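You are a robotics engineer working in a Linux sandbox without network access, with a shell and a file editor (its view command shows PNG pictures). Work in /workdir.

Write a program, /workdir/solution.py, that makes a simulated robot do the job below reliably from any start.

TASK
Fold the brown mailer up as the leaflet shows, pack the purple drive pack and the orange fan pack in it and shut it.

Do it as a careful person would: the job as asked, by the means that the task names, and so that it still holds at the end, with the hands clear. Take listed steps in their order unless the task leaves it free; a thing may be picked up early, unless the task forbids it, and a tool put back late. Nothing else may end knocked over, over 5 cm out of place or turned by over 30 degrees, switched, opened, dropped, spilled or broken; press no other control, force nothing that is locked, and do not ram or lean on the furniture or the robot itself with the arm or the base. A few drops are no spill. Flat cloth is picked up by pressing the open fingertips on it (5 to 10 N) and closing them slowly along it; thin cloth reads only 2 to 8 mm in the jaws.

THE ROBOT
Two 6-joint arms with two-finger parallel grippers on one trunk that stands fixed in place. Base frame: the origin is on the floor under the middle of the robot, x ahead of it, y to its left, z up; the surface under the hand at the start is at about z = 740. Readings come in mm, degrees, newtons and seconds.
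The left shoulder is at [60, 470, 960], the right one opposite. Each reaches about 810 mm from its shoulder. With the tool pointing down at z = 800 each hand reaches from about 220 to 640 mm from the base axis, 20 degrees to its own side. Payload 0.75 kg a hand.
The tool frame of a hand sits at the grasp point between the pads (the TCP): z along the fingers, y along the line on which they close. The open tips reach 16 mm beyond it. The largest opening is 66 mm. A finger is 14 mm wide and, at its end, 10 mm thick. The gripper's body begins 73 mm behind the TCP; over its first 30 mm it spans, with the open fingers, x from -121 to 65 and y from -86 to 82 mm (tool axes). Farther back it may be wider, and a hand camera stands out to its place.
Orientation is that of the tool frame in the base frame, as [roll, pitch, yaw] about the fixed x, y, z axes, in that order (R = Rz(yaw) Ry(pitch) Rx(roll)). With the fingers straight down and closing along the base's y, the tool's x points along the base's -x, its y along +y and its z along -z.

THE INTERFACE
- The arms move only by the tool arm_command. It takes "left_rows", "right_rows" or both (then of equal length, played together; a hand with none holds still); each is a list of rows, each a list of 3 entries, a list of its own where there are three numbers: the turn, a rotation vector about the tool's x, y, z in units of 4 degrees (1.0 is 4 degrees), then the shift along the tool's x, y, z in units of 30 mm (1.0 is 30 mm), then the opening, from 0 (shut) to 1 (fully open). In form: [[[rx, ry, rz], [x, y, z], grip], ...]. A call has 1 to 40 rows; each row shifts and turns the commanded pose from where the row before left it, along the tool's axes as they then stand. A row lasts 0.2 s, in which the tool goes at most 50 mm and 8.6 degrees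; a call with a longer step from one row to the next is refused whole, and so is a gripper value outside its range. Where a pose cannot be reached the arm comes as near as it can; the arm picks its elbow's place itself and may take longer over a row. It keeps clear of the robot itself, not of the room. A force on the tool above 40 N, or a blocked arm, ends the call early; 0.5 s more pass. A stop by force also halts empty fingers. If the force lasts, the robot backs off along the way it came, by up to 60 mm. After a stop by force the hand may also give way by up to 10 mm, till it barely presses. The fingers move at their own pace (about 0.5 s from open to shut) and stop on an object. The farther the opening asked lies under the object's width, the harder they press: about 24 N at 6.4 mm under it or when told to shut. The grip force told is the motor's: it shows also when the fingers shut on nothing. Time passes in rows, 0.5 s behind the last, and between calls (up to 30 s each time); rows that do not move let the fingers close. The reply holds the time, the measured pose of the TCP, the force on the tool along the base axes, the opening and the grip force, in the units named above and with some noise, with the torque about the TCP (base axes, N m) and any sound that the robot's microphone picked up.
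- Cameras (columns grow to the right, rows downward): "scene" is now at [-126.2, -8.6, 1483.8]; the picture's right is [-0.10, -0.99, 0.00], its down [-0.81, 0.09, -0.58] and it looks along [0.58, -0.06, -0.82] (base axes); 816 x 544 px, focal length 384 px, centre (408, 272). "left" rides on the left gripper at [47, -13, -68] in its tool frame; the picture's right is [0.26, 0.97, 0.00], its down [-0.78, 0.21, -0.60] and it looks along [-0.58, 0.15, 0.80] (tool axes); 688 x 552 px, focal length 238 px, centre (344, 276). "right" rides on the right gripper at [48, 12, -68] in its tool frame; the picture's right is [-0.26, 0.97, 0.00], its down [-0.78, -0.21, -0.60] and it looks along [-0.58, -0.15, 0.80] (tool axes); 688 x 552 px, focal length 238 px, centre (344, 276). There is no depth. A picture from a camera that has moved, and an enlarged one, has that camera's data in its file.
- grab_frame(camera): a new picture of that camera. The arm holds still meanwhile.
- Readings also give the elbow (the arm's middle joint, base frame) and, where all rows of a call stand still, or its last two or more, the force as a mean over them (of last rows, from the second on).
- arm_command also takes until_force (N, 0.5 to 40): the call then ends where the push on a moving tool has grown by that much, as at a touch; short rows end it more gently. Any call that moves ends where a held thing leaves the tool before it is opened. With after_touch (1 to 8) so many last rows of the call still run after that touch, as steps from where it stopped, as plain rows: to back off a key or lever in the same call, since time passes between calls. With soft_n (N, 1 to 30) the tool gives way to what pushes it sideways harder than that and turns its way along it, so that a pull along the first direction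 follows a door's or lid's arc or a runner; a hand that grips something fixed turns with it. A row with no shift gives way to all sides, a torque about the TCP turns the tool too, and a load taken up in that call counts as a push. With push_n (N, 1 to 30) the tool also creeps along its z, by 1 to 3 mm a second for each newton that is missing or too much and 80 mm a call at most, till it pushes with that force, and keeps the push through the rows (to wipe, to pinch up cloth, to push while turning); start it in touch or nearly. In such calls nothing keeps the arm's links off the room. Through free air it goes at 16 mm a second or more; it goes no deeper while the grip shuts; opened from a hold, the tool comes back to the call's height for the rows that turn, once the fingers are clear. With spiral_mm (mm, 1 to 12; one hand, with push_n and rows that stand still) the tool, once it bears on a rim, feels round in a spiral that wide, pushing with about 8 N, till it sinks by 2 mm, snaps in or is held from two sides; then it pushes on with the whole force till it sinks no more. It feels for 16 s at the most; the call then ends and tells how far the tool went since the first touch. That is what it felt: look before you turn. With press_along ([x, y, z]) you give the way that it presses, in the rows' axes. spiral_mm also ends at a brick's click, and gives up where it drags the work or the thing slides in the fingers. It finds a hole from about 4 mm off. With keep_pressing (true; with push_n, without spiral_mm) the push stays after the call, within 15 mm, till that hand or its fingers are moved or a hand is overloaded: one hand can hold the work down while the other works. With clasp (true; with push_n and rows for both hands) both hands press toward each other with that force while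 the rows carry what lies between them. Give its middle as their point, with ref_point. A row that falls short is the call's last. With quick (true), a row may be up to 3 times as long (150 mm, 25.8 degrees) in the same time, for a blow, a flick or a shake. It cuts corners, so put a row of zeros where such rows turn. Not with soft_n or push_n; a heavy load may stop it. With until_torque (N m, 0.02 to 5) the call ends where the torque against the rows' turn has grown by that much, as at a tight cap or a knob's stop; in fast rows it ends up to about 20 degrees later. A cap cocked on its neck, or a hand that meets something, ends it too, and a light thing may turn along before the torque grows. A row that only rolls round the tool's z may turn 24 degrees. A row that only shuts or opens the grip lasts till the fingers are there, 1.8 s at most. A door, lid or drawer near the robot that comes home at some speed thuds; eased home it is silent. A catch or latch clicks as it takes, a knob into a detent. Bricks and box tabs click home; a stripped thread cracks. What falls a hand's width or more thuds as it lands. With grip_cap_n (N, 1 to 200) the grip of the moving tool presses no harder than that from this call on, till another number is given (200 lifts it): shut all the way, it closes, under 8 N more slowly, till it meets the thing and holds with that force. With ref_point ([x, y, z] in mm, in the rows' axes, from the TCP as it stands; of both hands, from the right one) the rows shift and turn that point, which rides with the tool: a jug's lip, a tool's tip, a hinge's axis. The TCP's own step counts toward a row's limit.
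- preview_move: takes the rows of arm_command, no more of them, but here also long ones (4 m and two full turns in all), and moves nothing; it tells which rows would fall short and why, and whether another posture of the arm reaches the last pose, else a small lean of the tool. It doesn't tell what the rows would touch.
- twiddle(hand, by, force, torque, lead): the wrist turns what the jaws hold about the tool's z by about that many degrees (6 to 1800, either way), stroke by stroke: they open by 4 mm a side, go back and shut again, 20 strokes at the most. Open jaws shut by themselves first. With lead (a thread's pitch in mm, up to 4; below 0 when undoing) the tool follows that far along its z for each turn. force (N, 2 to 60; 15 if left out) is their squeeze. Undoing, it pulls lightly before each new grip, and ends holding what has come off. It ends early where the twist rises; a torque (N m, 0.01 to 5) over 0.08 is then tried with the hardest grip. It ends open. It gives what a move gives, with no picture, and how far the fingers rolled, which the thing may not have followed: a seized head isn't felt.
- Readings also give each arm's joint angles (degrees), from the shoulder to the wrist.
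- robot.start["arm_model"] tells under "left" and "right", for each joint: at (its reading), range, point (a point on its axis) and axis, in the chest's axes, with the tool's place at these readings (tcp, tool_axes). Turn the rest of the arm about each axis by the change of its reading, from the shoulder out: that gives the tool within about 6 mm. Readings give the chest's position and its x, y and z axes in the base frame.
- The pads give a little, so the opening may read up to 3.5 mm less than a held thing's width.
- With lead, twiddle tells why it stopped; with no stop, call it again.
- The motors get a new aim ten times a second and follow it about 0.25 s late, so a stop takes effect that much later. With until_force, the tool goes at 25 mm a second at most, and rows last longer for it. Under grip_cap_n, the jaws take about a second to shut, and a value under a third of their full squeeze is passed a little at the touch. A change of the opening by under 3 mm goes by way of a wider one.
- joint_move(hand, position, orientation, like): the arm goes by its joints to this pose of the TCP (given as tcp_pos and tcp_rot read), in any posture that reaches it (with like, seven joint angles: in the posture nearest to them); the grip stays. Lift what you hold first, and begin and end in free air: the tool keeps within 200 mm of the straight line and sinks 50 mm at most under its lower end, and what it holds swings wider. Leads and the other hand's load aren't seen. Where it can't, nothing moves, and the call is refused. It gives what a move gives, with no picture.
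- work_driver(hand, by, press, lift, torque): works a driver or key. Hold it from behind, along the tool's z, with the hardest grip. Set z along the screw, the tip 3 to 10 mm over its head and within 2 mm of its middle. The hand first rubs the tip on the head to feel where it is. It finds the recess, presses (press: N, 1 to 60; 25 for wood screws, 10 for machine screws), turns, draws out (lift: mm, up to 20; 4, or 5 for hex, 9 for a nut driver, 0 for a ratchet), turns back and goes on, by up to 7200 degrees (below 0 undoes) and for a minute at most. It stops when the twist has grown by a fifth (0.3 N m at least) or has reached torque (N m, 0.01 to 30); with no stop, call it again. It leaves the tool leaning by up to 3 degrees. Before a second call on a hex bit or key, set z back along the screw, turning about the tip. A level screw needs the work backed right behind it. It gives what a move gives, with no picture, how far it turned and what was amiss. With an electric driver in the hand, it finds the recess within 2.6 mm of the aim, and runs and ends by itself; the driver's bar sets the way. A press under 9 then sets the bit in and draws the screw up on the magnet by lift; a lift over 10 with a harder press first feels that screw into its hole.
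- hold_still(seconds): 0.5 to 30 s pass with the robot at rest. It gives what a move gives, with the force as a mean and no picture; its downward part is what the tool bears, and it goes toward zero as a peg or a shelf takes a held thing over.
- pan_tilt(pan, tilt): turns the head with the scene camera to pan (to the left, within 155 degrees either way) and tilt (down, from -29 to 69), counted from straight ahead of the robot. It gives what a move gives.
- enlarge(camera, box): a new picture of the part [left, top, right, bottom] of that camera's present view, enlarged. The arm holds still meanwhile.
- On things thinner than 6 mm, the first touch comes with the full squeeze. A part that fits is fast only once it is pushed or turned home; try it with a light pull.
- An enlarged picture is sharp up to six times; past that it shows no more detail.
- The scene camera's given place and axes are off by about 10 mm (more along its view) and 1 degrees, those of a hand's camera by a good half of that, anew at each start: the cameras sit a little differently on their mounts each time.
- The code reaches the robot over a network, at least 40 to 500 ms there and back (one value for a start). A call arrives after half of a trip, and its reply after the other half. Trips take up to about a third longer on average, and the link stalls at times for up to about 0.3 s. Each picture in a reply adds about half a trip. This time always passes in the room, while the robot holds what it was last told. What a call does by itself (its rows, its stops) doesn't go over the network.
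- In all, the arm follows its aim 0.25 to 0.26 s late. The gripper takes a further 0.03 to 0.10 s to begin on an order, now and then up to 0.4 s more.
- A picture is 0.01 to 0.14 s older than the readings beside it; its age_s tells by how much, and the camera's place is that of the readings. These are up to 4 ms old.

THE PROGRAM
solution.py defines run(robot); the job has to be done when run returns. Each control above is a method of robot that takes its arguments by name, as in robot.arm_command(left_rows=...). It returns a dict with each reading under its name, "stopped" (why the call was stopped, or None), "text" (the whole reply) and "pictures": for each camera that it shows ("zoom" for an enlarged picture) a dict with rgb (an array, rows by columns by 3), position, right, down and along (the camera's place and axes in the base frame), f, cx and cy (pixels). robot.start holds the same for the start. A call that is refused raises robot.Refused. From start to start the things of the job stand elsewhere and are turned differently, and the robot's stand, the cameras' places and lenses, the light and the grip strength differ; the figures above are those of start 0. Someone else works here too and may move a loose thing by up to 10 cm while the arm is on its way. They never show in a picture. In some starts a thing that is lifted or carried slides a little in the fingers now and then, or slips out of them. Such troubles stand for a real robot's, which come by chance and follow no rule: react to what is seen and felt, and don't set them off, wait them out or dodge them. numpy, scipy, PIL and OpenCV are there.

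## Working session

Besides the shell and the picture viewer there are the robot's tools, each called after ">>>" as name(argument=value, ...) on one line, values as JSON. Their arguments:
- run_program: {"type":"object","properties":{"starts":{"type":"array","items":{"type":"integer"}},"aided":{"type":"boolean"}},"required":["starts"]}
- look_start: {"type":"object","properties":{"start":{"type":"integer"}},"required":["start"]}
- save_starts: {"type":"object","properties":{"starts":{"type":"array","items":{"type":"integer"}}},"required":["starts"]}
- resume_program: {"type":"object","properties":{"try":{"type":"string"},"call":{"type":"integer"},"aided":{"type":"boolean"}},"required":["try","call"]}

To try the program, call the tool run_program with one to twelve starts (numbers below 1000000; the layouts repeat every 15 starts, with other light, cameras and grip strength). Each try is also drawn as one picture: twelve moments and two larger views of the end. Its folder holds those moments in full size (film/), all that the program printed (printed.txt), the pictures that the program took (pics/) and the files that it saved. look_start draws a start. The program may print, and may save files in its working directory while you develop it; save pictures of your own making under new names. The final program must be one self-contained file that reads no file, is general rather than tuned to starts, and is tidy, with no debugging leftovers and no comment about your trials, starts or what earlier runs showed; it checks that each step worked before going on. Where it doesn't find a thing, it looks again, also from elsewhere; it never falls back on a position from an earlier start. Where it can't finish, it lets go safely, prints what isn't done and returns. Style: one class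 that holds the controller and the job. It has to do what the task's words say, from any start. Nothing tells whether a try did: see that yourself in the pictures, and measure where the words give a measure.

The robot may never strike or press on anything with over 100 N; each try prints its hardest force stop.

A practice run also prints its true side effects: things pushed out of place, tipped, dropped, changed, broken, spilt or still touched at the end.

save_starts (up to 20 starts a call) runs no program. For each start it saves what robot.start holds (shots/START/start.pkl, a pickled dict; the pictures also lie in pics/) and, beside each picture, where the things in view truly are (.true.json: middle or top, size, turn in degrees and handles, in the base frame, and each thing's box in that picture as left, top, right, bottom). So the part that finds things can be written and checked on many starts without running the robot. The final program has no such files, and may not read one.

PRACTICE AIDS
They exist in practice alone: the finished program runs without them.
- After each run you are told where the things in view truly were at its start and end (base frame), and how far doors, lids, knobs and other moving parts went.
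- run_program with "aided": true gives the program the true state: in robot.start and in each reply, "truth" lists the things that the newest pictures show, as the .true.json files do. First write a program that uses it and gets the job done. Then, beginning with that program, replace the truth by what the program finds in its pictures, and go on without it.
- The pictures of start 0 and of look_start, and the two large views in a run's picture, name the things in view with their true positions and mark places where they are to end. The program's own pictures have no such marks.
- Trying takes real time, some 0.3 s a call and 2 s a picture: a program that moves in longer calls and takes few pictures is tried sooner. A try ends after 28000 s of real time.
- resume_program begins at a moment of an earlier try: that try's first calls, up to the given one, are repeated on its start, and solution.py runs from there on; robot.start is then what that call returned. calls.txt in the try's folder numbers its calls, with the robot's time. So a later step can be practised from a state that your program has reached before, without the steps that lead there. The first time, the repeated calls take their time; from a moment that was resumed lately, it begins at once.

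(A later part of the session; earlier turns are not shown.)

```bash
cd /workdir; sed -n 1420,1770p solution.py
```

```text
        origin, axes = self.frame()
        return ((self.pack_outline(name, self.packs[name]) - origin[:2]) @ axes[:2, :2]).T

    def grasp(self, hand, name, place):
        """The pose that takes a pack across its width, as upright as the arm's reach and the things round it allow."""
        size, (origin, axes), to_things = PACKS[name], self.frame(), self.gaps_to(self.things)
        p = (vec(*place[:2], TABLE + 5) - origin) @ axes
        boxed = self.angle('back') > 45 and abs(p[0]) < 50 and abs(p[1]) < 95
        options = []
        for yaw in place[2] + np.arange(0, 360, 90 if size[0] == size[1] else 180):
            fingers = place[:2] + np.outer((-1, 1), turn(Z, yaw)[:2, 1]) * (size[1] / 2 + 12)
            crowding = 60 * abs(sin(yaw - self.x[2])) if boxed else 2 * max(14 - to_things(fingers).min(), 0)
            for pitch in range(-24, 25, 4):
                for roll in range(-6, 7, 3):
                    R = turn(V, -8 * boxed) @ turn(Z, yaw - self.x[2]) @ turn(U, roll) @ down(0, pitch)
                    q = self.solve(hand, p, R)
                    if q is not None and min((q - LOW).min(), (HIGH - q).min()) > 3 and q[2] > 20:
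                        options.append((crowding + abs(pitch) + 3 * abs(roll) + abs(q[5]) / 60 + abs(q[5] - self.aim[hand][5]) / 60, R))
        if not options:
            raise Failed(f'the {name} pack is out of reach')
        R = min(options, key=lambda option: option[0])[1]
        p[2] = 3 + 2 * boxed + 7 * abs(R[2, 0]) + (size[1] / 2 + 10) * abs(R[2, 1])
        return p, R, boxed

    def pick(self, name):
        """Takes a pack up, after a last look at it from close by; returns the hand that has it."""
        size, place = PACKS[name], self.packs[name]
        hand = 'left' if place[1] > 0 else 'right'
        for _ in range(3):
            p, R, boxed = self.grasp(hand, name, place)
            self.travel(hand, p - (95 if boxed else 55) * R[:, 2], R, min(size[1] + (8 if boxed else 20), JAWS), over=110)
            before, place = place, self.spot(self.picture(hand), name)
            if place is None:
                raise Failed(f'the {name} pack was not where it had been')
            self.packs[name] = place
            if np.linalg.norm(place[:2] - before[:2]) < 12:
                break
        p, R, _ = self.grasp(hand, name, place)
        self.go(hand, (p - 30 * R[:, 2], R), (p,), pace=8)
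        self.squeeze(hand, 0, 4)
        R = self.aimed(hand)[1]
        rise = 1 + size[2] / 2 - p[2]
        self.held[hand], self.seat = name, vec(rise * R[2, 0], TIP + rise * R[2, 2], -np.degrees(np.arcsin(R[2, 0])))
        self.check_hold(hand)
        self.go(hand, (p - 30 * R[:, 2],), (p - 90 * R[:, 2],), pace=8)
        self.check_hold(hand)
        return hand

    def check_hold(self, hand):
        name = self.held[hand]
        if not -5 < self.reading[hand + '_gripper_width'] - PACKS[name][1] < 3:
            self.held[hand] = None
            raise Failed(f'the {name} pack is not in the fingers')

    def see_hold(self, hand):
        """Measures how the pack sits in the fingers: its shifts along the tool's x and z, and its pitch."""
        name, view = self.held[hand], self.picture(hand)
        p, R = self.forward(hand, view['joints'] + self.error(hand))[:2]
        for hull in view['blobs'][name][:1]:
            misfit, seat = self.fit_outline(view, hull, PACKS[name], lambda k: (p + R @ vec(k[0], 0, k[1]), R @ turn(V, k[2])), [self.seat])
            if misfit < 2:
                self.seat = seat

    def setting(self, hand, middle, yaws, tilt=0):
        """The pose that sets the held pack's middle there, at whichever turn and lean suit the arm."""
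        poses = []
        for yaw in yaws:
            for lean in (0, 4, 8):
                R = turn(U, -SIDE[hand] * lean) @ turn(V, -tilt) @ down(yaw, 0) @ turn(V, -self.seat[2])
                p = middle - R @ vec(self.seat[0], 0, self.seat[1] - TIP)
                p[2] = max(p[2], 4 + 7 * abs(R[2, 0]) + 33 * abs(R[2, 1]))
                q = self.solve(hand, p, R)
                if q is not None:
                    poses.append((3 * lean - min((q - LOW).min(), (HIGH - q).min(), 20) + abs(q[5]) / 30, p, R))
        if not poses:
            raise Failed(f'the {hand} hand cannot set the pack down')
        return min(poses, key=lambda pose: pose[0])[1:]

    def release(self, hand, p, R, opening, slide=0.0):
        """Brings the held pack down at a pose, slides it so far along v and lets it go."""
        self.go(hand, (p - 45 * R[:, 2], R), (p + 8 * Z,), pace=10)
        above, p = p + 3 * Z, p + slide * V
        self.go(hand, (above,), (p + 2 * Z,), (p, None, None, -2 * Z), pace=3)
        self.squeeze(hand, PACKS[self.held[hand]][1] + opening)
        self.held[hand] = None
        self.go(hand, (p - 45 * R[:, 2], None, None, 0 * Z), (p - 100 * R[:, 2],), pace=10)

    def put_down(self, hand, place):
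        """Sets the held pack on the table."""
        origin, axes = self.frame()
        middle = (vec(*place[:2], TABLE + PACKS[self.held[hand]][2] / 2) - origin) @ axes
        p, R = self.setting(hand, middle, place[2] - self.x[2] + vec(0, 180))
        self.travel(hand, p - 60 * R[:, 2], R, over=100)
        self.release(hand, p, R, 12)

    def put_back(self):
        for hand in HANDS:
            if self.held[hand]:
                with suppress(Failed):
                    self.put_down(hand, self.packs[self.held[hand]])
                    self.park(hand)

    def stow(self, hand):
        """Sets the held pack on the mailer's floor, with the hand tilted away from the lid.

        The fingers fit between the front and back walls only round the narrow pack. It comes down in the middle of
        the room that the other has left, and is slid up to that one. The other is set down lengthwise, to be shoved.
        """
        name = self.held[hand]
        narrow = PACKS[name][1] < 45
        v = np.clip((self.corners('orange')[1].max() + 87) / 2, STOWED[name], 33) if narrow else -26
        middle = vec(5, v, 2 + PACKS[name][2] / 2 + PACKS[name][1] / 2 * sin(8))
        p, R = self.setting(hand, middle, (90, -90) if narrow else (180,), 8)
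        self.travel(hand, p - 105 * R[:, 2], R, over=115)
        self.look(hand)
        self.check_hold(hand)
        if narrow:
            self.see_hold(hand)
        self.release(hand, *self.setting(hand, middle, [90 * np.sign(-R[1, 0]) if narrow else 180], 8), 6, narrow * (STOWED[name] - v))

    def shove(self, hand, name, extra):
        """Slides a pack along the floor to its place at the right wall, with both fingertips against its side."""
        u, v = self.corners(name)
        R = turn(U, -8 * SIDE[hand]) @ turn(V, -15) @ down(-90 * SIDE[hand], 0)
        start = vec(np.clip(u.mean(), -4, 8), v.max() + 18, 12)
        self.travel(hand, start - 70 * R[:, 2], R, 0, over=115)
        self.look(hand)
        self.go(hand, (start - 20 * R[:, 2], R), (start,), pace=10)
        self.go(hand, (vec(start[0], STOWED[name] + PACKS[name][1] / 2 + 8.5 - 1.5 * SIDE[hand] - extra, 12),), pace=3)
        self.go(hand, (start,), (start - 100 * R[:, 2],), pace=12)

    def stowed(self, name):
        """Whether a pack lies on the floor, clear of where the left wing, the tuck and the other pack come down."""
        u, v = self.corners(name)
        low, high = (-93, -23) if name == 'orange' else (-38, 84)
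        return u.min() > -45 and u.max() < 53 and v.min() > low and v.max() < high

    def pack(self, name):
        """Puts a pack in, and mends its place till the head camera shows it stowed; at last it need only lie inside."""
        shoves = 0
        for tries in range(8):
            try:
                hand = next((hand for hand in HANDS if self.held[hand]), None)
                if hand is None:
                    self.packs[name] = self.find_pack(name)
                u, v = self.corners(name)
                inside = hand is None and np.abs(u).max() < 55 and np.abs(v).max() < 94
                if inside and (self.stowed(name) or tries > 5):
                    return
                if inside and name == 'orange' and u.min() > -45 and v.mean() < 25:
                    hand, shoves = self.hands()[0], shoves + 1
                    self.shove(hand, name, min(2.5 * (shoves - 1), 5))
                else:
                    hand, shoves = hand or self.pick(name), 0
                    self.stow(hand)
                self.park(hand)
            except Failed:
                self.let_go()
            self.gauge()
        raise Failed(f'the {name} pack does not lie in the mailer')

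    # ---------------------------------------------------------------- shutting

    def crease_tuck(self, hand):
        """Pinches the tuck from the side and bends it as far as it must go to enter, so that it keeps a spring."""
        s = SIDE[hand]

        def pose(tuck, grip=0, v=63):
            R, t = self.panel('tuck', {'tuck': tuck})
            return R @ vec(238, v * s, 1) + t, R @ down(-90 * s, 90, 90 * s), grip

        self.hold(OTHER[hand])
        self.travel(hand, *pose(self.angle('tuck'), v=150)[:2], 36, over=150)
        self.look(hand)
        tuck = self.angle('tuck')
        self.go(hand, pose(tuck, 36, 110), pose(tuck, 30), pace=12)
        self.pinch(hand)
        self.go(hand, *[pose(a) for a in np.linspace(tuck, 120, 11)], pace=6)
        self.call('hold_still', seconds=10)
        self.go(hand, *[pose(a) for a in np.linspace(120, 68, 5)], pace=6)
        self.squeeze(hand, 30)
        self.go(hand, pose(68, 30, 150))
        self.expect({'tuck': 68}, 5, 1)

    def fold_wing(self, hand):
        """One finger sweeps the wing round while the other gets behind the lid; then they crimp it between them."""
        s, gap = SIDE[hand], 18 if 60 < self.angle(hand + ' wing') < 84 else 22

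        def pose(v, depth, opening):
            R, t = self.panel('lid', {})
            return R @ vec(160, v * s, 1 + depth - opening / 2) + t, R @ down(-90 * s, 90, -90 * s), opening

        self.hold(OTHER[hand])
        self.travel(hand, *pose(165, -28, 0), over=130)
        self.look(hand)
        self.go(hand, pose(165, -28, 0), pose(124, -28, 0), pace=12)
        self.go(hand, pose(124, -10, 0), pose(121, 6, 10), pose(114, 18, 26), pose(103, 27, 38), pose(90, 30, 42),
                pose(74, 29, 42), pose(58, 27, 38), pose(42, 27, 36), pose(42, gap - 1, gap), pace=5)
        self.call('hold_still', seconds=10)
        self.go(hand, pose(42, 58, JAWS), pace=4)
        self.go(hand, pose(125, 58, JAWS), pace=12)
        self.expect({hand + ' wing': 93})

    def lid_angle(self):
        """How far the lid has come down from upright."""
        return self.angle('back') + self.angle('lid') - 90

    def watch_lid(self, hand):
        """Measures the lid and the tuck from the side, as the head camera sees them edge on."""
        s = SIDE[hand]
        self.travel(hand, (-12, 132 * s, 98), down(-90 * s, 40, 180), 60, over=150)
        if not self.look(hand, {'lid': np.arange(18, 93, 4), 'tuck': np.arange(22, 125, 12)}):
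            raise Failed('the lid does not look as it should')

    def lower_lid(self, hand):
        """Hooks the lid from behind and draws it down till its wings are between the side walls."""
        s, lid = SIDE[hand], self.lid_angle()

        def pose(lid, off=0):
            R, t = self.panel('lid', {'back': 90, 'lid': lid})
            return R @ vec(186, 10 * s, 0) + t + (10 + off) * U, down(-90 * s, 36), 0

        p, R, _ = pose(lid, 28)
        self.travel(hand, p + 30 * Z, R, 0, over=190)
        self.go(hand, (p,), pose(lid + 10, 10), pace=10)
        self.go(hand, *[pose(a) for a in np.linspace(max(lid + 10, 10), 64, 7)], pace=5)
        self.call('hold_still', seconds=10)
        self.go(hand, pose(50), pose(36), pose(20, 20), pace=10)
        self.expect({'back': 90, 'lid': 36}, (2, 5), 2)

    def over_corner(self, hand, lid, tuck, ahead, behind, off=(0, 0)):
        """The pose with one fingertip on the tuck and one on the lid, so far from the crease between them."""
        s, folds = SIDE[hand], {'back': 91, 'lid': lid, 'tuck': tuck}
        a, b = (R @ vec(199.1 + along, -15 * s, -gap) + t for (R, t), along, gap in
                ((self.panel('tuck', folds), ahead, off[0]), (self.panel('lid', folds), -behind, off[1])))
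        tilt = np.degrees(np.arctan2(b[2] - a[2], b[0] - a[0]))
        return (a + b) / 2 + 3 * Z, turn(V, -tilt) @ down(-90 * s, 14), min(np.linalg.norm(a - b), JAWS)

    def tuck_in(self, hand):
        """Bends the tuck between the fingers, leads its edge in behind the front wall and presses the lid home."""
        lid, tuck = self.lid_angle() - 1, self.angle('tuck')
        steps = [(78, 95, 10, 25, (22, 0)), (86, 90, 4, 25, (28, 0)), (92, 90, 4, 25, (28, 0))]
        if lid < 60:
            start = lid, tuck, 36, 10, (8, 12)
            steps[:0] = [(lid + 2, tuck + 4, 36, 12, (0, 8)), (42, 88, 36, 16, (0, 8)), (44, 104, 36, 20, (0, 8)),
                         (47, 119, 36, 24, (0, 4)), (53, 120, 35, 25), (59, 118, 31, 25), (64, 113, 26, 25),
                         (68, 106, 21, 25), (71, 100, 18, 25, (10, 0))]
        else:
            start = lid, 95, 10, 25, (22, 10)
        p, R, opening = self.over_corner(hand, *start)
        self.travel(hand, p + 20 * Z, R, opening, over=160)
        self.go(hand, (p,), pace=8)
        for step in steps:
            self.go(hand, self.over_corner(hand, *step), pace=3)
        self.go(hand, (None, None, None, -5 * Z), least=3)
        self.call('hold_still', seconds=20)
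        self.go(hand, (None, None, None, 0 * Z), (self.aimed(hand)[0] + 50 * Z,), pace=6)
        self.expect({'back': 90, 'lid': 90, 'tuck': 90}, (2, 4, 4), 2)

    # ---------------------------------------------------------------- the job

    def fold(self, goals, step, hand, *arguments):
        """Repeats a step until the head camera shows each of its folds within its range."""
        for self.effort in range(5):
            if self.packs and self.hindered():
                self.free_holder()
                self.lay_out()
            try:
                step(hand, *arguments)
                self.park(hand)
                self.gauge(goals)
                if all(low <= self.angle(name) <= high for name, (low, high) in goals.items()):
                    return
            except Failed:
                self.let_go()
                self.gauge(goals)
        raise Failed(', '.join(f'the {name} fold stands at {self.angle(name):.0f} degrees' for name in goals))

    def hands(self):
        """The hand on whose side the mailer lies, and the other one."""
        return HANDS if self.x[1] > 0 else HANDS[::-1]

    def get_ready(self):
        self.survey()
        self.lay_out()

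    def raise_walls(self):
        self.fold({'front': (74, 105)}, self.raise_front, self.hands()[1])
        self.fold({'back': (72, 105), 'lid': (-45, 10)}, self.raise_back, self.hands()[0])

    def fold_ears(self):
        for hand in HANDS[::-1]:
            for wall in ('back', 'front'):
                self.fold({f'{hand} {wall} ear': (68, 120)}, self.fold_ear, hand, wall)

    def fold_sides(self):
        for hand in HANDS:
            walls = [f'{hand} {name}' for name in ('outer', 'top', 'inner')]
            self.fold(dict(zip(walls, ((84, 96), (40, 96), (40, 115)))), self.fold_side, hand, walls)
            self.expect(dict.fromkeys(walls, 90), 0.5, 0)
        self.free_holder()
        self.gauge()

    def put_packs_in(self):
        for name in PACKS:
            self.pack(name)
        self.packs = {}

    def fold_flaps(self):
        near, far = self.hands()
        self.fold({'tuck': (55, 100)}, self.crease_tuck, far)
        self.fold({far + ' wing': (84, 110)}, self.fold_wing, far)
        self.fold({near + ' wing': (84, 110)}, self.fold_wing, near)

    def shut(self):
        hand = OTHER[self.holder] if self.holder else self.hands()[0]
        for _ in range(7):
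            try:
                if self.lid_angle() > 22:
                    self.watch_lid(hand)
                if self.lid_angle() > 82:
                    self.park(hand)
                    return self.free_holder()
                self.hold(OTHER[hand])
                (self.tuck_in if self.lid_angle() > 22 else self.lower_lid)(hand)
            except Failed:
                self.let_go()
                self.expect({'lid': min(self.angle('lid'), 40), 'tuck': min(self.angle('tuck'), 70)}, 5, 2)
                self.gauge()
        raise Failed('the lid does not stay shut')

    def work(self):
        stages = {'laying out the blank': self.get_ready, 'raising the front and back walls': self.raise_walls,
                  'folding in the ears': self.fold_ears, 'latching the side walls': self.fold_sides,
                  'packing': self.put_packs_in, 'folding the wings and the tuck': self.fold_flaps, 'shutting the lid': self.shut}
        for k, stage in enumerate(stages.values()):
            try:
                stage()
            except Failed as failure:
                self.let_go()
                self.put_back()
                print(f'Not done: {"; ".join(list(stages)[k:])}. Stopped because {failure}.')
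                return
        print('The mailer is folded, packed and shut.')


def run(robot):
    MailerJob(robot).work()
```

>>> run_program(starts=[72,73,74,87,88,89,104,119,5003,70211,431907,918244])

```text
start 72: the program ran to its end; ended at 1519 s after 474 calls; force stops 0; side effects: none; picture: runs/061_start72/film.png
truly, at the start (base frame, mm): brown mailer middle [324.0, 5.0, 741.0], turned -80.0 degrees; purple drive pack middle [597.0, 283.0, 748.0], turned 131.0 degrees; brown mailer inside top [328.0, 5.0, 742.0], turned -80.0 degrees; orange fan pack middle [387.0, -316.0, 748.0], turned 93.0 degrees; brown mailer right wall top middle [350.0, -148.0, 741.0], turned to -0.0 degrees (shut 90.0, open 0.0); brown mailer right inner wall middle [355.0, -177.0, 741.0], turned to -0.0 degrees (shut 90.0, open 0.0); brown mailer right outer wall middle [345.0, -118.0, 741.0], turned to -0.0 degrees (shut 90.0, open 0.0); brown mailer right back ear middle [417.0, -96.0, 741.0], turned to 0.0 degrees (shut 90.0, open 0.0); brown mailer right front ear middle [269.0, -121.0, 741.0], turned to -0.0 degrees (shut 90.0, open 0.0); brown mailer right lid wing middle [493.0, -76.0, 741.0], turned to 0.0 degrees (shut 90.0, open 0.0); blue processor pack middle [309.0, -278.0, 748.0], turned -95.0 degrees; brown mailer back wall middle [399.0, 17.0, 741.0], turned to -0.0 degrees (shut 90.0, open 0.0); brown mailer lid middle [473.0, 30.0, 741.0], turned to -0.0 degrees (shut 90.0, open 0.0); brown mailer front wall middle [249.0, -8.0, 741.0], turned to 0.0 degrees (shut 90.0, open 0.0); black adapter pack middle [594.0, -209.0, 748.0], turned -68.0 degrees; brown mailer tuck flap middle [545.0, 42.0, 741.0], turned to -0.0 degrees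 (shut 90.0, open 0.0)
truly, at the end (base frame, mm): brown mailer middle [381.0, 14.0, 741.0], turned -91.0 degrees; purple drive pack middle [386.0, 40.0, 750.0], turned 89.0 degrees; brown mailer inside top [385.0, 14.0, 742.0], turned -91.0 degrees; orange fan pack middle [389.0, -39.0, 750.0], turned -88.0 degrees; thumb nut middle [386.0, -427.0, 766.0], turned -90.0 degrees; thumb nut middle [386.0, -463.0, 766.0], turned -90.0 degrees; thumb nut middle [386.0, -499.0, 766.0], turned -90.0 degrees; blue processor pack middle [309.0, -278.0, 748.0], turned -95.0 degrees; thumb nut middle [386.0, -535.0, 766.0], turned -90.0 degrees; green memory pack middle [436.0, 315.0, 748.0], turned -7.0 degrees; white fan plug middle [478.0, -440.0, 758.0], turned -90.0 degrees; new processor middle [386.0, -592.0, 758.0], turned -87.0 degrees; fan lead middle [546.0, -465.0, 759.0]; finned heatsink middle [486.0, -555.0, 758.0], turned -94.0 degrees; brown mailer left wall top middle [383.0, 108.0, 797.0], turned to 87.7 degrees (shut 90.0, open 0.0); brown mailer left front ear middle [354.0, 109.0, 769.0], turned to 89.4 degrees (shut 90.0, open 0.0)
truly, parts that move: brown mailer right wall top turns from 90 (shut) to 0 (open) degrees: -0 at the start, -0 to 97.1 on the way, 94.7 at the end; brown mailer right inner wall turns from 90 (shut) to 0 (open) degrees: -0 at the start, -0 to 108 on the way, 84.5 at the end; brown mailer right outer wall turns from 90 (shut) to 0 (open) degrees: -0 at the start, -0.1 to 90.4 on the way, 89.5 at the end; brown mailer right back ear turns from 90 (shut) to 0 (open) degrees: 0 at the start, -1.2 to 155.9 on the way, 89.4 at the end; brown mailer right front ear turns from 90 (shut) to 0 (open) degrees: -0 at the start, -19.2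 to 141.3 on the way, 89.4 at the end; brown mailer right lid wing turns from 90 (shut) to 0 (open) degrees: 0 at the start, -8.8 to 155.4 on the way, 92.4 at the end; brown mailer back wall turns from 90 (shut) to 0 (open) degrees: -0 at the start, -0.1 to 146.4 on the way, 91.4 at the end; brown mailer lid turns from 90 (shut) to 0 (open) degrees: -0 at the start, -43.7 to 91.2 on the way, 90.5 at the end
The mailer is folded, packed and shut.

start 73: the program ran to its end; ended at 185 s after 70 calls; force stops 0; side effects: none; picture: runs/061_start73/film.png
truly, at the start (base frame, mm): brown mailer middle [289.0, -82.0, 741.0], turned -104.0 degrees; purple drive pack middle [450.0, 155.0, 748.0], turned -42.0 degrees; brown mailer inside top [293.0, -83.0, 742.0], turned -104.0 degrees; orange fan pack middle [286.0, -350.0, 748.0], turned 83.0 degrees; brown mailer left wall top middle [326.0, 67.0, 741.0], turned to -0.0 degrees (shut 90.0, open 0.0); brown mailer left inner wall middle [333.0, 96.0, 741.0], turned to -0.0 degrees (shut 90.0, open 0.0); brown mailer left outer wall middle [319.0, 38.0, 741.0], turned to -0.0 degrees (shut 90.0, open 0.0); brown mailer left back ear middle [389.0, 11.0, 741.0], turned to 0.0 degrees (shut 90.0, open 0.0); brown mailer left front ear middle [244.0, 47.0, 741.0], turned to -0.0 degrees (shut 90.0, open 0.0); brown mailer left lid wing middle [463.0, -14.0, 741.0], turned to 0.0 degrees (shut 90.0, open 0.0); blue processor pack middle [369.0, -345.0, 748.0], turned -98.0 degrees; brown mailer back wall middle [363.0, -101.0, 741.0], turned to -0.0 degrees (shut 90.0, open 0.0); green memory pack middle [366.0, 254.0, 748.0], turned 4.0 degrees; brown mailer front wall middle [215.0, -64.0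, 741.0], turned to 0.0 degrees (shut 90.0, open 0.0); thumb nut middle [336.0, -527.0, 766.0], turned -90.0 degrees; black adapter pack middle [538.0, -321.0, 748.0], turned -91.0 degrees
truly, at the end (base frame, mm): brown mailer middle [289.0, -82.0, 741.0], turned -104.0 degrees; purple drive pack middle [450.0, 155.0, 748.0], turned -42.0 degrees; brown mailer inside top [293.0, -83.0, 742.0], turned -104.0 degrees; orange fan pack middle [286.0, -350.0, 748.0], turned 83.0 degrees; blue processor pack middle [369.0, -345.0, 748.0], turned -98.0 degrees; thumb nut middle [336.0, -527.0, 766.0], turned -90.0 degrees; thumb nut middle [336.0, -563.0, 766.0], turned -90.0 degrees; green memory pack middle [366.0, 254.0, 748.0], turned 4.0 degrees; white fan plug middle [428.0, -540.0, 758.0], turned -90.0 degrees; brown mailer right inner wall middle [245.0, -261.0, 741.0], turned to -0.0 degrees (shut 90.0, open 0.0); thumb nut middle [336.0, -599.0, 766.0], turned -90.0 degrees; brown mailer right wall top middle [252.0, -232.0, 741.0], turned to -0.0 degrees (shut 90.0, open 0.0); brown mailer right back ear middle [334.0, -211.0, 741.0], turned to 0.0 degrees (shut 90.0, open 0.0); brown mailer right lid wing middle [411.0, -224.0, 741.0], turned to 0.0 degrees (shut 90.0, open 0.0); brown mailer right outer wall middle [259.0, -203.0, 741.0], turned to -0.0 degrees (shut 90.0, open 0.0); thumb nut middle [336.0, -635.0, 766.0], turned -90.0 degrees
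truly, parts that move: brown mailer left wall top turns from 90 (shut) to 0 (open) degrees: -0 at the start, -0 to -0 on the way, -0 at the end; brown mailer left inner wall turns from 90 (shut) to 0 (open) degrees: -0 at the start, -0 to -0 on the way, -0 at the end; brown mailer left outer wall turns from 90 (shut) to 0 (open) degrees: -0 at the start, -0 to -0 on the way, -0 at the end; brown mailer left back ear turns from 90 (shut) to 0 (open) degrees: 0 at the start, 0 to 0 on the way, 0 at the end; brown mailer left front ear turns from 90 (shut) to 0 (open) degrees: -0 at the start, -0 to -0 on the way, -0 at the end; brown mailer left lid wing turns from 90 (shut) to 0 (open) degrees: 0 at the start, 0 to 0 on the way, 0 at the end; brown mailer back wall turns from 90 (shut) to 0 (open) degrees: -0 at the start, -0 to -0 on the way, -0 at the end; brown mailer front wall turns from 90 (shut) to 0 (open) degrees: 0 at the start, 0 to 0 on the way, 0 at the end
Not done: laying out the blank; raising the front and back walls; folding in the ears; latching the side walls; packing; folding the wings and the tuck; shutting the lid. Stopped because the left camera could not be matched to the mailer.

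start 74: the program ran to its end; ended at 1325 s after 536 calls; force stops 2, the hardest at 44 N; side effects: none; picture: runs/061_start74/film.png
truly, at the start (base frame, mm): brown mailer middle [291.0, 47.0, 741.0], turned -126.0 degrees; purple drive pack middle [486.0, 275.0, 748.0], turned -27.0 degrees; brown mailer inside top [294.0, 45.0, 742.0], turned -126.0 degrees; orange fan pack middle [272.0, -300.0, 748.0], turned -11.0 degrees; brown mailer left wall top middle [382.0, 172.0, 741.0], turned to -0.0 degrees (shut 90.0, open 0.0); brown mailer left inner wall middle [399.0, 196.0, 741.0], turned to -0.0 degrees (shut 90.0, open 0.0); brown mailer left outer wall middle [364.0, 147.0, 741.0], turned to -0.0 degrees (shut 90.0, open 0.0); brown mailer left front ear middle [298.0, 184.0, 741.0], turned to -0.0 degrees (shut 90.0, open 0.0); green memory pack middle [266.0, 266.0, 748.0], turned 31.0 degrees; brown mailer right lid wing middle [351.0, -130.0, 741.0], turned to 0.0 degrees (shut 90.0, open 0.0); brown mailer left back ear middle [419.0, 95.0, 741.0], turned to 0.0 degrees (shut 90.0, open 0.0); brown mailer right back ear middle [284.0, -89.0, 741.0], turned to 0.0 degrees (shut 90.0, open 0.0); brown mailer lid middle [414.0, -42.0, 741.0], turned to -0.0 degrees (shut 90.0, open 0.0); brown mailer back wall middle [353.0, 2.0, 741.0], turned to -0.0 degrees (shut 90.0, open 0.0); brown mailer right outer wall middle [218.0, -53.0, 741.0], turned to -0.0 degrees (shut 90.0, open 0.0); brown mailer front wall middle [229.0, 92.0, 741.0], turned to 0.0 degrees (shut 90.0, open 0.0)
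truly, at the end (base frame, mm): brown mailer middle [350.0, 34.0, 741.0], turned -92.0 degrees; purple drive pack middle [486.0, 275.0, 748.0], turned -27.0 degrees; brown mailer inside top [354.0, 34.0, 742.0], turned -92.0 degrees; orange fan pack middle [220.0, -253.0, 748.0], turned -11.0 degrees; thumb nut middle [336.0, -427.0, 766.0], turned -90.0 degrees; thumb nut middle [336.0, -463.0, 766.0], turned -90.0 degrees; thumb nut middle [336.0, -499.0, 766.0], turned -90.0 degrees; blue processor pack middle [368.0, -323.0, 748.0], turned -97.0 degrees; white fan plug middle [428.0, -440.0, 758.0], turned -90.0 degrees; thumb nut middle [336.0, -535.0, 766.0], turned -90.0 degrees; green memory pack middle [266.0, 266.0, 748.0], turned 31.0 degrees; fan lead middle [496.0, -465.0, 759.0]; finned heatsink middle [436.0, -555.0, 758.0], turned -94.0 degrees; brown mailer left lid wing middle [421.0, 139.0, 842.0], turned to -0.4 degrees (shut 90.0, open 0.0); new processor middle [336.0, -592.0, 758.0], turned -87.0 degrees; brown mailer left wall top middle [354.0, 128.0, 797.0], turned to 95.0 degrees (shut 90.0, open 0.0)
truly, parts that move: brown mailer left wall top turns from 90 (shut) to 0 (open) degrees: -0 at the start, -0.1 to 101.1 on the way, 95 at the end; brown mailer left inner wall turns from 90 (shut) to 0 (open) degrees: -0 at the start, -3.4 to 108 on the way, 84.2 at the end; brown mailer left outer wall turns from 90 (shut) to 0 (open) degrees: -0 at the start, -0.2 to 90.7 on the way, 89.5 at the end; brown mailer left front ear turns from 90 (shut) to 0 (open) degrees: -0 at the start, -19.2 to 142.9 on the way, 89.4 at the end; brown mailer right lid wing turns from 90 (shut) to 0 (open) degrees: 0 at the start, -3.6 to 0.3 on the way,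 -0 at the end; brown mailer left back ear turns from 90 (shut) to 0 (open) degrees: 0 at the start, -13.7 to 159.8 on the way, 89.4 at the end; brown mailer right back ear turns from 90 (shut) to 0 (open) degrees: 0 at the start, -1.2 to 163 on the way, 89.4 at the end; brown mailer lid turns from 90 (shut) to 0 (open) degrees: -0 at the start, -45.1 to 0.1 on the way, -22 at the end
Not done: packing; folding the wings and the tuck; shutting the lid. Stopped because the orange pack does not lie in the mailer.

start 87: the program ran to its end; ended at 1408 s after 475 calls; force stops 0; side effects: none; picture: runs/061_start87/film.png
truly, at the start (base frame, mm): brown mailer middle [324.0, 5.0, 741.0], turned -80.0 degrees; purple drive pack middle [597.0, 283.0, 748.0], turned 131.0 degrees; brown mailer inside top [328.0, 5.0, 742.0], turned -80.0 degrees; orange fan pack middle [387.0, -316.0, 748.0], turned 93.0 degrees; brown mailer right wall top middle [350.0, -148.0, 741.0], turned to -0.0 degrees (shut 90.0, open 0.0); brown mailer right outer wall middle [345.0, -118.0, 741.0], turned to -0.0 degrees (shut 90.0, open 0.0); brown mailer right inner wall middle [355.0, -177.0, 741.0], turned to -0.0 degrees (shut 90.0, open 0.0); brown mailer right front ear middle [269.0, -121.0, 741.0], turned to -0.0 degrees (shut 90.0, open 0.0); brown mailer right back ear middle [417.0, -96.0, 741.0], turned to 0.0 degrees (shut 90.0, open 0.0); blue processor pack middle [309.0, -278.0, 748.0], turned -95.0 degrees; brown mailer front wall middle [249.0, -8.0, 741.0], turned to 0.0 degrees (shut 90.0, open 0.0); brown mailer back wall middle [399.0, 17.0, 741.0], turned to -0.0 degrees (shut 90.0, open 0.0); brown mailer left wall top middle [298.0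, 157.0, 741.0], turned to -0.0 degrees (shut 90.0, open 0.0); brown mailer right lid wing middle [493.0, -76.0, 741.0], turned to 0.0 degrees (shut 90.0, open 0.0); brown mailer left outer wall middle [303.0, 127.0, 741.0], turned to -0.0 degrees (shut 90.0, open 0.0); brown mailer left inner wall middle [293.0, 186.0, 741.0], turned to -0.0 degrees (shut 90.0, open 0.0)
truly, at the end (base frame, mm): brown mailer middle [388.0, 18.0, 741.0], turned -92.0 degrees; purple drive pack middle [391.0, 44.0, 750.0], turned 90.0 degrees; brown mailer inside top [392.0, 18.0, 742.0], turned -92.0 degrees; orange fan pack middle [396.0, -36.0, 750.0], turned -89.0 degrees; thumb nut middle [386.0, -427.0, 766.0], turned -90.0 degrees; thumb nut middle [386.0, -463.0, 766.0], turned -90.0 degrees; thumb nut middle [386.0, -499.0, 766.0], turned -90.0 degrees; blue processor pack middle [309.0, -278.0, 748.0], turned -95.0 degrees; thumb nut middle [386.0, -535.0, 766.0], turned -90.0 degrees; green memory pack middle [436.0, 315.0, 748.0], turned -7.0 degrees; white fan plug middle [478.0, -440.0, 758.0], turned -90.0 degrees; new processor middle [386.0, -592.0, 758.0], turned -87.0 degrees; fan lead middle [546.0, -465.0, 759.0]; finned heatsink middle [486.0, -555.0, 758.0], turned -94.0 degrees; brown mailer left wall top middle [391.0, 112.0, 797.0], turned to 89.1 degrees (shut 90.0, open 0.0); brown mailer left front ear middle [361.0, 113.0, 769.0], turned to 89.4 degrees (shut 90.0, open 0.0)
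truly, parts that move: brown mailer right wall top turns from 90 (shut) to 0 (open) degrees: -0 at the start, -0.1 to 99.2 on the way, 94.9 at the end; brown mailer right outer wall turns from 90 (shut) to 0 (open) degrees: -0 at the start, -0.1 to 90.4 on the way, 89.6 at the end; brown mailer right inner wall turns from 90 (shut) to 0 (open) degrees: -0 at the start, -0.1 to 106.6 on the way, 84.3 at the end; brown mailer right front ear turns from 90 (shut) to 0 (open) degrees: -0 at the start, -18.5 to 140.5 on the way, 89.4 at the end; brown mailer right back ear turns from 90 (shut) to 0 (open) degrees: 0 at the start, -6.7 to 166.7 on the way, 89.4 at the end; brown mailer front wall turns from 90 (shut) to 0 (open) degrees: 0 at the start, 0 to 145.9 on the way, 84.9 at the end; brown mailer back wall turns from 90 (shut) to 0 (open) degrees: -0 at the start, -0 to 148.2 on the way, 91.4 at the end; brown mailer left wall top turns from 90 (shut) to 0 (open) degrees: -0 at the start, -0.1 to 90.7 on the way, 89.1 at the end
The mailer is folded, packed and shut.

start 88: the program ran to its end; ended at 1455 s after 490 calls; force stops 0; side effects: none; picture: runs/061_start88/film.png
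truly, at the start (base frame, mm): brown mailer middle [289.0, -82.0, 741.0], turned -104.0 degrees; purple drive pack middle [450.0, 155.0, 748.0], turned -42.0 degrees; brown mailer inside top [293.0, -83.0, 742.0], turned -104.0 degrees; orange fan pack middle [286.0, -350.0, 748.0], turned 83.0 degrees; brown mailer left outer wall middle [319.0, 38.0, 741.0], turned to -0.0 degrees (shut 90.0, open 0.0); brown mailer left back ear middle [389.0, 11.0, 741.0], turned to 0.0 degrees (shut 90.0, open 0.0); brown mailer left wall top middle [326.0, 67.0, 741.0], turned to -0.0 degrees (shut 90.0, open 0.0); brown mailer left inner wall middle [333.0, 96.0, 741.0], turned to -0.0 degrees (shut 90.0, open 0.0); blue processor pack middle [369.0, -345.0, 748.0], turned -98.0 degrees; brown mailer left front ear middle [244.0, 47.0, 741.0], turned to -0.0 degrees (shut 90.0, open 0.0); brown mailer left lid wing middle [463.0, -14.0, 741.0], turned to 0.0 degrees (shut 90.0, open 0.0); brown mailer back wall middle [363.0, -101.0, 741.0], turned to -0.0 degrees (shut 90.0, open 0.0); brown mailer right lid wing middle [411.0, -224.0, 741.0], turned to 0.0 degrees (shut 90.0, open 0.0); brown mailer right back ear middle [334.0, -211.0, 741.0], turned to 0.0 degrees (shut 90.0, open 0.0); brown mailer front wall middle [215.0, -64.0, 741.0], turned to 0.0 degrees (shut 90.0, open 0.0); brown mailer lid middle [437.0, -119.0, 741.0], turned to -0.0 degrees (shut 90.0, open 0.0)
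truly, at the end (base frame, mm): brown mailer middle [356.0, -52.0, 741.0], turned -94.0 degrees; purple drive pack middle [364.0, -27.0, 750.0], turned -93.0 degrees; brown mailer inside top [360.0, -52.0, 742.0], turned -94.0 degrees; orange fan pack middle [364.0, -106.0, 750.0], turned -91.0 degrees; blue processor pack middle [369.0, -345.0, 748.0], turned -98.0 degrees; thumb nut middle [336.0, -527.0, 766.0], turned -90.0 degrees; green memory pack middle [366.0, 254.0, 748.0], turned 4.0 degrees; thumb nut middle [336.0, -563.0, 766.0], turned -90.0 degrees; white fan plug middle [428.0, -540.0, 758.0], turned -90.0 degrees; thumb nut middle [336.0, -599.0, 766.0], turned -90.0 degrees; brown mailer right wall top middle [351.0, -146.0, 797.0], turned to 94.8 degrees (shut 90.0, open 0.0); black adapter pack middle [538.0, -321.0, 748.0], turned -91.0 degrees; brown mailer right outer wall middle [350.0, -148.0, 769.0], turned to 89.5 degrees (shut 90.0, open 0.0); thumb nut middle [336.0, -635.0, 766.0], turned -90.0 degrees; brown mailer right front ear middle [322.0, -144.0, 768.0], turned to 89.4 degrees (shut 90.0, open 0.0); brown mailer right lid wing middle [352.0, -139.0, 775.0], turned to 92.9 degrees (shut 90.0, open 0.0)
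truly, parts that move: brown mailer left outer wall turns from 90 (shut) to 0 (open) degrees: -0 at the start, -0 to 90.7 on the way, 89.6 at the end; brown mailer left back ear turns from 90 (shut) to 0 (open) degrees: 0 at the start, -1.3 to 161.5 on the way, 90 at the end; brown mailer left wall top turns from 90 (shut) to 0 (open) degrees: -0 at the start, -0 to 99.1 on the way, 94.6 at the end; brown mailer left inner wall turns from 90 (shut) to 0 (open) degrees: -0 at the start, -0 to 108.6 on the way, 84.6 at the end; brown mailer left front ear turns from 90 (shut) to 0 (open) degrees: -0 at the start, -12.4 to 142 on the way, 89.4 at the end; brown mailer left lid wing turns from 90 (shut) to 0 (open) degrees: 0 at the start, -9.7 to 159 on the way, 94.1 at the end; brown mailer back wall turns from 90 (shut) to 0 (open) degrees: -0 at the start, -0 to 147.1 on the way, 90.5 at the end; brown mailer right lid wing turns from 90 (shut) to 0 (open) degrees: 0 at the start, -24.8 to 156.6 on the way, 92.9 at the end
The mailer is folded, packed and shut.

start 89: the program ran to its end; ended at 1430 s after 504 calls; force stops 0; side effects: none; picture: runs/061_start89/film.png
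truly, at the start (base frame, mm): brown mailer middle [291.0, 47.0, 741.0], turned -126.0 degrees; purple drive pack middle [486.0, 275.0, 748.0], turned -27.0 degrees; brown mailer inside top [294.0, 45.0, 742.0], turned -126.0 degrees; orange fan pack middle [272.0, -300.0, 748.0], turned -11.0 degrees; brown mailer right lid wing middle [351.0, -130.0, 741.0], turned to 0.0 degrees (shut 90.0, open 0.0); brown mailer right back ear middle [284.0, -89.0, 741.0], turned to 0.0 degrees (shut 90.0, open 0.0); brown mailer left wall top middle [382.0, 172.0, 741.0], turned to -0.0 degrees (shut 90.0, open 0.0); brown mailer left inner wall middle [399.0, 196.0, 741.0], turned to -0.0 degrees (shut 90.0, open 0.0); brown mailer left outer wall middle [364.0, 147.0, 741.0], turned to -0.0 degrees (shut 90.0, open 0.0); brown mailer left front ear middle [298.0, 184.0, 741.0], turned to -0.0 degrees (shut 90.0, open 0.0); brown mailer lid middle [414.0, -42.0, 741.0], turned to -0.0 degrees (shut 90.0, open 0.0); green memory pack middle [266.0, 266.0, 748.0], turned 31.0 degrees; brown mailer back wall middle [353.0, 2.0, 741.0], turned to -0.0 degrees (shut 90.0, open 0.0); brown mailer right outer wall middle [218.0, -53.0, 741.0], turned to -0.0 degrees (shut 90.0, open 0.0); brown mailer left back ear middle [419.0, 95.0, 741.0], turned to 0.0 degrees (shut 90.0, open 0.0); brown mailer right wall top middle [200.0, -77.0, 741.0], turned to -0.0 degrees (shut 90.0, open 0.0)
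truly, at the end (base frame, mm): brown mailer middle [357.0, 50.0, 741.0], turned -93.0 degrees; purple drive pack middle [361.0, 75.0, 750.0], turned -92.0 degrees; brown mailer inside top [361.0, 49.0, 742.0], turned -93.0 degrees; orange fan pack middle [363.0, -3.0, 750.0], turned 180.0 degrees; thumb nut middle [336.0, -427.0, 766.0], turned -90.0 degrees; thumb nut middle [336.0, -463.0, 766.0], turned -90.0 degrees; thumb nut middle [336.0, -499.0, 766.0], turned -90.0 degrees; blue processor pack middle [368.0, -323.0, 748.0], turned -97.0 degrees; white fan plug middle [428.0, -440.0, 758.0], turned -90.0 degrees; thumb nut middle [336.0, -535.0, 766.0], turned -90.0 degrees; green memory pack middle [266.0, 266.0, 748.0], turned 31.0 degrees; fan lead middle [496.0, -465.0, 759.0]; finned heatsink middle [436.0, -555.0, 758.0], turned -94.0 degrees; new processor middle [336.0, -592.0, 758.0], turned -87.0 degrees; brown mailer left wall top middle [362.0, 143.0, 797.0], turned to 94.6 degrees (shut 90.0, open 0.0); brown mailer left outer wall middle [362.0, 146.0, 769.0], turned to 89.5 degrees (shut 90.0, open 0.0)
truly, parts that move: brown mailer right lid wing turns from 90 (shut) to 0 (open) degrees: 0 at the start, -6.9 to 159.6 on the way, 94.4 at the end; brown mailer right back ear turns from 90 (shut) to 0 (open) degrees: 0 at the start, -7.8 to 164.3 on the way, 90 at the end; brown mailer left wall top turns from 90 (shut) to 0 (open) degrees: -0 at the start, -0 to 102 on the way, 94.6 at the end; brown mailer left inner wall turns from 90 (shut) to 0 (open) degrees: -0 at the start, -0 to 108 on the way, 84.6 at the end; brown mailer left outer wall turns from 90 (shut) to 0 (open) degrees: -0 at the start, -0 to 90.8 on the way, 89.5 at the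 end; brown mailer left front ear turns from 90 (shut) to 0 (open) degrees: -0 at the start, -21.1 to 142.3 on the way, 89.4 at the end; brown mailer lid turns from 90 (shut) to 0 (open) degrees: -0 at the start, -46.4 to 91.3 on the way, 90.8 at the end; brown mailer back wall turns from 90 (shut) to 0 (open) degrees: -0 at the start, -0 to 148.7 on the way, 91.2 at the end
The mailer is folded, packed and shut.

start 104: the program ran to its end; ended at 1375 s after 475 calls; force stops 0; side effects: none; picture: runs/061_start104/film.png
truly, at the start (base frame, mm): brown mailer middle [291.0, 47.0, 741.0], turned -126.0 degrees; purple drive pack middle [486.0, 275.0, 748.0], turned -27.0 degrees; brown mailer inside top [294.0, 45.0, 742.0], turned -126.0 degrees; orange fan pack middle [272.0, -300.0, 748.0], turned -11.0 degrees; brown mailer left wall top middle [382.0, 172.0, 741.0], turned to -0.0 degrees (shut 90.0, open 0.0); brown mailer left inner wall middle [399.0, 196.0, 741.0], turned to -0.0 degrees (shut 90.0, open 0.0); brown mailer left outer wall middle [364.0, 147.0, 741.0], turned to -0.0 degrees (shut 90.0, open 0.0); brown mailer right lid wing middle [351.0, -130.0, 741.0], turned to 0.0 degrees (shut 90.0, open 0.0); brown mailer left front ear middle [298.0, 184.0, 741.0], turned to -0.0 degrees (shut 90.0, open 0.0); brown mailer tuck flap middle [472.0, -85.0, 741.0], turned to -0.0 degrees (shut 90.0, open 0.0); brown mailer lid middle [414.0, -42.0, 741.0], turned to -0.0 degrees (shut 90.0, open 0.0); brown mailer left back ear middle [419.0, 96.0, 741.0], turned to 0.0 degrees (shut 90.0, open 0.0); green memory pack middle [266.0, 266.0, 748.0], turned 31.0 degrees; brown mailer right back ear middle [284.0, -89.0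, 741.0], turned to 0.0 degrees (shut 90.0, open 0.0); brown mailer back wall middle [353.0, 2.0, 741.0], turned to -0.0 degrees (shut 90.0, open 0.0); brown mailer front wall middle [229.0, 92.0, 741.0], turned to 0.0 degrees (shut 90.0, open 0.0)
truly, at the end (base frame, mm): brown mailer middle [354.0, -5.0, 741.0], turned -94.0 degrees; purple drive pack middle [357.0, 19.0, 750.0], turned -92.0 degrees; brown mailer inside top [358.0, -5.0, 742.0], turned -94.0 degrees; orange fan pack middle [358.0, -59.0, 750.0], turned 178.0 degrees; thumb nut middle [336.0, -427.0, 766.0], turned -90.0 degrees; thumb nut middle [336.0, -463.0, 766.0], turned -90.0 degrees; thumb nut middle [336.0, -499.0, 766.0], turned -90.0 degrees; white fan plug middle [428.0, -440.0, 758.0], turned -90.0 degrees; blue processor pack middle [368.0, -323.0, 748.0], turned -97.0 degrees; thumb nut middle [336.0, -535.0, 766.0], turned -90.0 degrees; green memory pack middle [266.0, 266.0, 748.0], turned 31.0 degrees; fan lead middle [496.0, -464.0, 759.0]; finned heatsink middle [436.0, -555.0, 758.0], turned -94.0 degrees; new processor middle [336.0, -592.0, 758.0], turned -87.0 degrees; brown mailer right wall top middle [348.0, -98.0, 797.0], turned to 94.6 degrees (shut 90.0, open 0.0); brown mailer left wall top middle [360.0, 89.0, 797.0], turned to 93.8 degrees (shut 90.0, open 0.0)
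truly, parts that move: brown mailer left wall top turns from 90 (shut) to 0 (open) degrees: -0 at the start, -0 to 96.5 on the way, 93.8 at the end; brown mailer left inner wall turns from 90 (shut) to 0 (open) degrees: -0 at the start, -0 to 108.6 on the way, 85.5 at the end; brown mailer left outer wall turns from 90 (shut) to 0 (open) degrees: -0 at the start, -0.1 to 91.3 on the way, 89.6 at the end; brown mailer right lid wing turns from 90 (shut) to 0 (open) degrees: 0 at the start, -24.4 to 156 on the way, 92.9 at the end; brown mailer left front ear turns from 90 (shut) to 0 (open) degrees: -0 at the start, -22 to 140.4 on the way, 89.4 at the end; brown mailer tuck flap turns from 90 (shut) to 0 (open) degrees: -0 at the start, -0.4 to 119.7 on the way, 88.6 at the end; brown mailer lid turns from 90 (shut) to 0 (open) degrees: -0 at the start, -44.4 to 91.6 on the way, 90.8 at the end; brown mailer left back ear turns from 90 (shut) to 0 (open) degrees: 0 at the start, -1.3 to 160.8 on the way, 89.4 at the end
The mailer is folded, packed and shut.

start 119: the program ran to its end; ended at 1388 s after 494 calls; force stops 0; side effects: none; picture: runs/061_start119/film.png
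truly, at the start (base frame, mm): brown mailer middle [291.0, 47.0, 741.0], turned -126.0 degrees; purple drive pack middle [486.0, 275.0, 748.0], turned -27.0 degrees; brown mailer inside top [294.0, 45.0, 742.0], turned -126.0 degrees; orange fan pack middle [272.0, -300.0, 748.0], turned -11.0 degrees; brown mailer left wall top middle [382.0, 172.0, 741.0], turned to -0.0 degrees (shut 90.0, open 0.0); brown mailer left outer wall middle [364.0, 147.0, 741.0], turned to -0.0 degrees (shut 90.0, open 0.0); brown mailer left inner wall middle [399.0, 196.0, 741.0], turned to -0.0 degrees (shut 90.0, open 0.0); brown mailer left front ear middle [298.0, 184.0, 741.0], turned to -0.0 degrees (shut 90.0, open 0.0); brown mailer left back ear middle [419.0, 95.0, 741.0], turned to 0.0 degrees (shut 90.0, open 0.0); green memory pack middle [266.0, 266.0, 748.0], turned 31.0 degrees; brown mailer left lid wing middle [478.0, 44.0, 741.0], turned to 0.0 degrees (shut 90.0, open 0.0); brown mailer front wall middle [229.0, 92.0, 741.0], turned to 0.0 degrees (shut 90.0, open 0.0); brown mailer back wall middle [353.0, 2.0, 741.0], turned to -0.0 degrees (shut 90.0, open 0.0); brown mailer right back ear middle [284.0, -89.0, 741.0], turned to 0.0 degrees (shut 90.0, open 0.0); brown mailer right outer wall middle [218.0, -53.0, 741.0], turned to -0.0 degrees (shut 90.0, open 0.0); brown mailer right wall top middle [200.0, -77.0, 741.0], turned to -0.0 degrees (shut 90.0, open 0.0)
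truly, at the end (base frame, mm): brown mailer middle [344.0, 20.0, 741.0], turned -97.0 degrees; purple drive pack middle [352.0, 44.0, 750.0], turned -95.0 degrees; brown mailer inside top [348.0, 20.0, 742.0], turned -97.0 degrees; orange fan pack middle [346.0, -35.0, 750.0], turned 176.0 degrees; thumb nut middle [336.0, -427.0, 766.0], turned -90.0 degrees; thumb nut middle [336.0, -463.0, 766.0], turned -90.0 degrees; thumb nut middle [336.0, -499.0, 766.0], turned -90.0 degrees; blue processor pack middle [368.0, -323.0, 748.0], turned -97.0 degrees; white fan plug middle [428.0, -440.0, 758.0], turned -90.0 degrees; thumb nut middle [336.0, -535.0, 766.0], turned -90.0 degrees; green memory pack middle [266.0, 266.0, 748.0], turned 31.0 degrees; fan lead middle [496.0, -465.0, 759.0]; finned heatsink middle [436.0, -555.0, 758.0], turned -94.0 degrees; new processor middle [336.0, -592.0, 758.0], turned -87.0 degrees; brown mailer left wall top middle [355.0, 113.0, 797.0], turned to 93.9 degrees (shut 90.0, open 0.0); brown mailer left outer wall middle [356.0, 115.0, 769.0], turned to 89.5 degrees (shut 90.0, open 0.0)
truly, parts that move: brown mailer left wall top turns from 90 (shut) to 0 (open) degrees: -0 at the start, -0 to 96.2 on the way, 93.9 at the end; brown mailer left outer wall turns from 90 (shut) to 0 (open) degrees: -0 at the start, -0 to 90.9 on the way, 89.5 at the end; brown mailer left inner wall turns from 90 (shut) to 0 (open) degrees: -0 at the start, -0 to 108.3 on the way, 85.4 at the end; brown mailer left front ear turns from 90 (shut) to 0 (open) degrees: -0 at the start, -20.2 to 145.4 on the way, 89.4 at the end; brown mailer left back ear turns from 90 (shut) to 0 (open) degrees: 0 at the start, -12.5 to 155.2 on the way, 89.4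 at the end; brown mailer left lid wing turns from 90 (shut) to 0 (open) degrees: 0 at the start, -25.1 to 155.3 on the way, 91.6 at the end; brown mailer front wall turns from 90 (shut) to 0 (open) degrees: 0 at the start, 0 to 146.3 on the way, 87.1 at the end; brown mailer back wall turns from 90 (shut) to 0 (open) degrees: -0 at the start, -0.1 to 146.6 on the way, 91.4 at the end
The mailer is folded, packed and shut.

start 5003: the program ran to its end; ended at 1680 s after 621 calls; force stops 0; side effects: none; picture: runs/061_start5003/film.png
truly, at the start (base frame, mm): brown mailer middle [330.0, -57.0, 741.0], turned -92.0 degrees; purple drive pack middle [498.0, 160.0, 748.0], turned 42.0 degrees; brown mailer inside top [334.0, -57.0, 742.0], turned -92.0 degrees; orange fan pack middle [293.0, -331.0, 748.0], turned 34.0 degrees; brown mailer left outer wall middle [335.0, 67.0, 741.0], turned to -0.0 degrees (shut 90.0, open 0.0); brown mailer left wall top middle [336.0, 97.0, 741.0], turned to -0.0 degrees (shut 90.0, open 0.0); brown mailer left back ear middle [409.0, 54.0, 741.0], turned to 0.0 degrees (shut 90.0, open 0.0); brown mailer left inner wall middle [337.0, 127.0, 741.0], turned to -0.0 degrees (shut 90.0, open 0.0); brown mailer left front ear middle [260.0, 60.0, 741.0], turned to -0.0 degrees (shut 90.0, open 0.0); brown mailer back wall middle [407.0, -60.0, 741.0], turned to -0.0 degrees (shut 90.0, open 0.0); brown mailer left lid wing middle [487.0, 45.0, 741.0], turned to 0.0 degrees (shut 90.0, open 0.0); brown mailer front wall middle [254.0, -54.0, 741.0], turned to 0.0 degrees (shut 90.0, open 0.0); brown mailer lid middle [482.0, -63.0, 741.0], turned to -0.0 degrees (shut 90.0, open 0.0); green memory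 pack middle [352.0, 250.0, 748.0], turned 5.0 degrees; black adapter pack middle [422.0, -272.0, 748.0], turned -108.0 degrees; brown mailer right inner wall middle [324.0, -241.0, 741.0], turned to -0.0 degrees (shut 90.0, open 0.0)
truly, at the end (base frame, mm): brown mailer middle [239.0, -38.0, 741.0], turned -96.0 degrees; purple drive pack middle [243.0, -13.0, 750.0], turned -94.0 degrees; brown mailer inside top [243.0, -39.0, 742.0], turned -96.0 degrees; orange fan pack middle [243.0, -93.0, 750.0], turned 178.0 degrees; blue processor pack middle [379.0, -420.0, 748.0], turned -99.0 degrees; thumb nut middle [386.0, -527.0, 766.0], turned -90.0 degrees; green memory pack middle [352.0, 250.0, 748.0], turned 5.0 degrees; thumb nut middle [386.0, -563.0, 766.0], turned -90.0 degrees; black adapter pack middle [422.0, -272.0, 748.0], turned -108.0 degrees; thumb nut middle [386.0, -599.0, 766.0], turned -90.0 degrees; brown mailer right lid wing middle [244.0, -124.0, 833.0], turned to 97.7 degrees (shut 90.0, open 0.0); white fan plug middle [478.0, -540.0, 758.0], turned -90.0 degrees; thumb nut middle [386.0, -635.0, 766.0], turned -90.0 degrees; brown mailer right wall top middle [229.0, -132.0, 797.0], turned to 93.8 degrees (shut 90.0, open 0.0); brown mailer right back ear middle [258.0, -134.0, 769.0], turned to 89.4 degrees (shut 90.0, open 0.0); brown mailer right outer wall middle [229.0, -134.0, 769.0], turned to 89.5 degrees (shut 90.0, open 0.0)
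truly, parts that move: brown mailer left outer wall turns from 90 (shut) to 0 (open) degrees: -0 at the start, -0 to 90.5 on the way, 89.5 at the end; brown mailer left wall top turns from 90 (shut) to 0 (open) degrees: -0 at the start, -0 to 92.9 on the way, 90 at the end; brown mailer left back ear turns from 90 (shut) to 0 (open) degrees: 0 at the start, -1.3 to 162 on the way, 89.4 at the end; brown mailer left inner wall turns from 90 (shut) to 0 (open) degrees: -0 at the start, -0 to 108.8 on the way, 89.3 at the end; brown mailer left front ear turns from 90 (shut) to 0 (open) degrees: -0 at the start, -14.8 to 140.2 on the way, 89.4 at the end; brown mailer back wall turns from 90 (shut) to 0 (open) degrees: -0 at the start, -0 to 147 on the way, 86.1 at the end; brown mailer left lid wing turns from 90 (shut) to 0 (open) degrees: 0 at the start, -8.5 to 155.5 on the way, 92.3 at the end; brown mailer front wall turns from 90 (shut) to 0 (open) degrees: 0 at the start, 0 to 145 on the way, 85.7 at the end
The mailer is folded, packed and shut.

start 70211: the program ran to its end; ended at 1388 s after 472 calls; force stops 0; side effects: none; picture: runs/061_start70211/film.png
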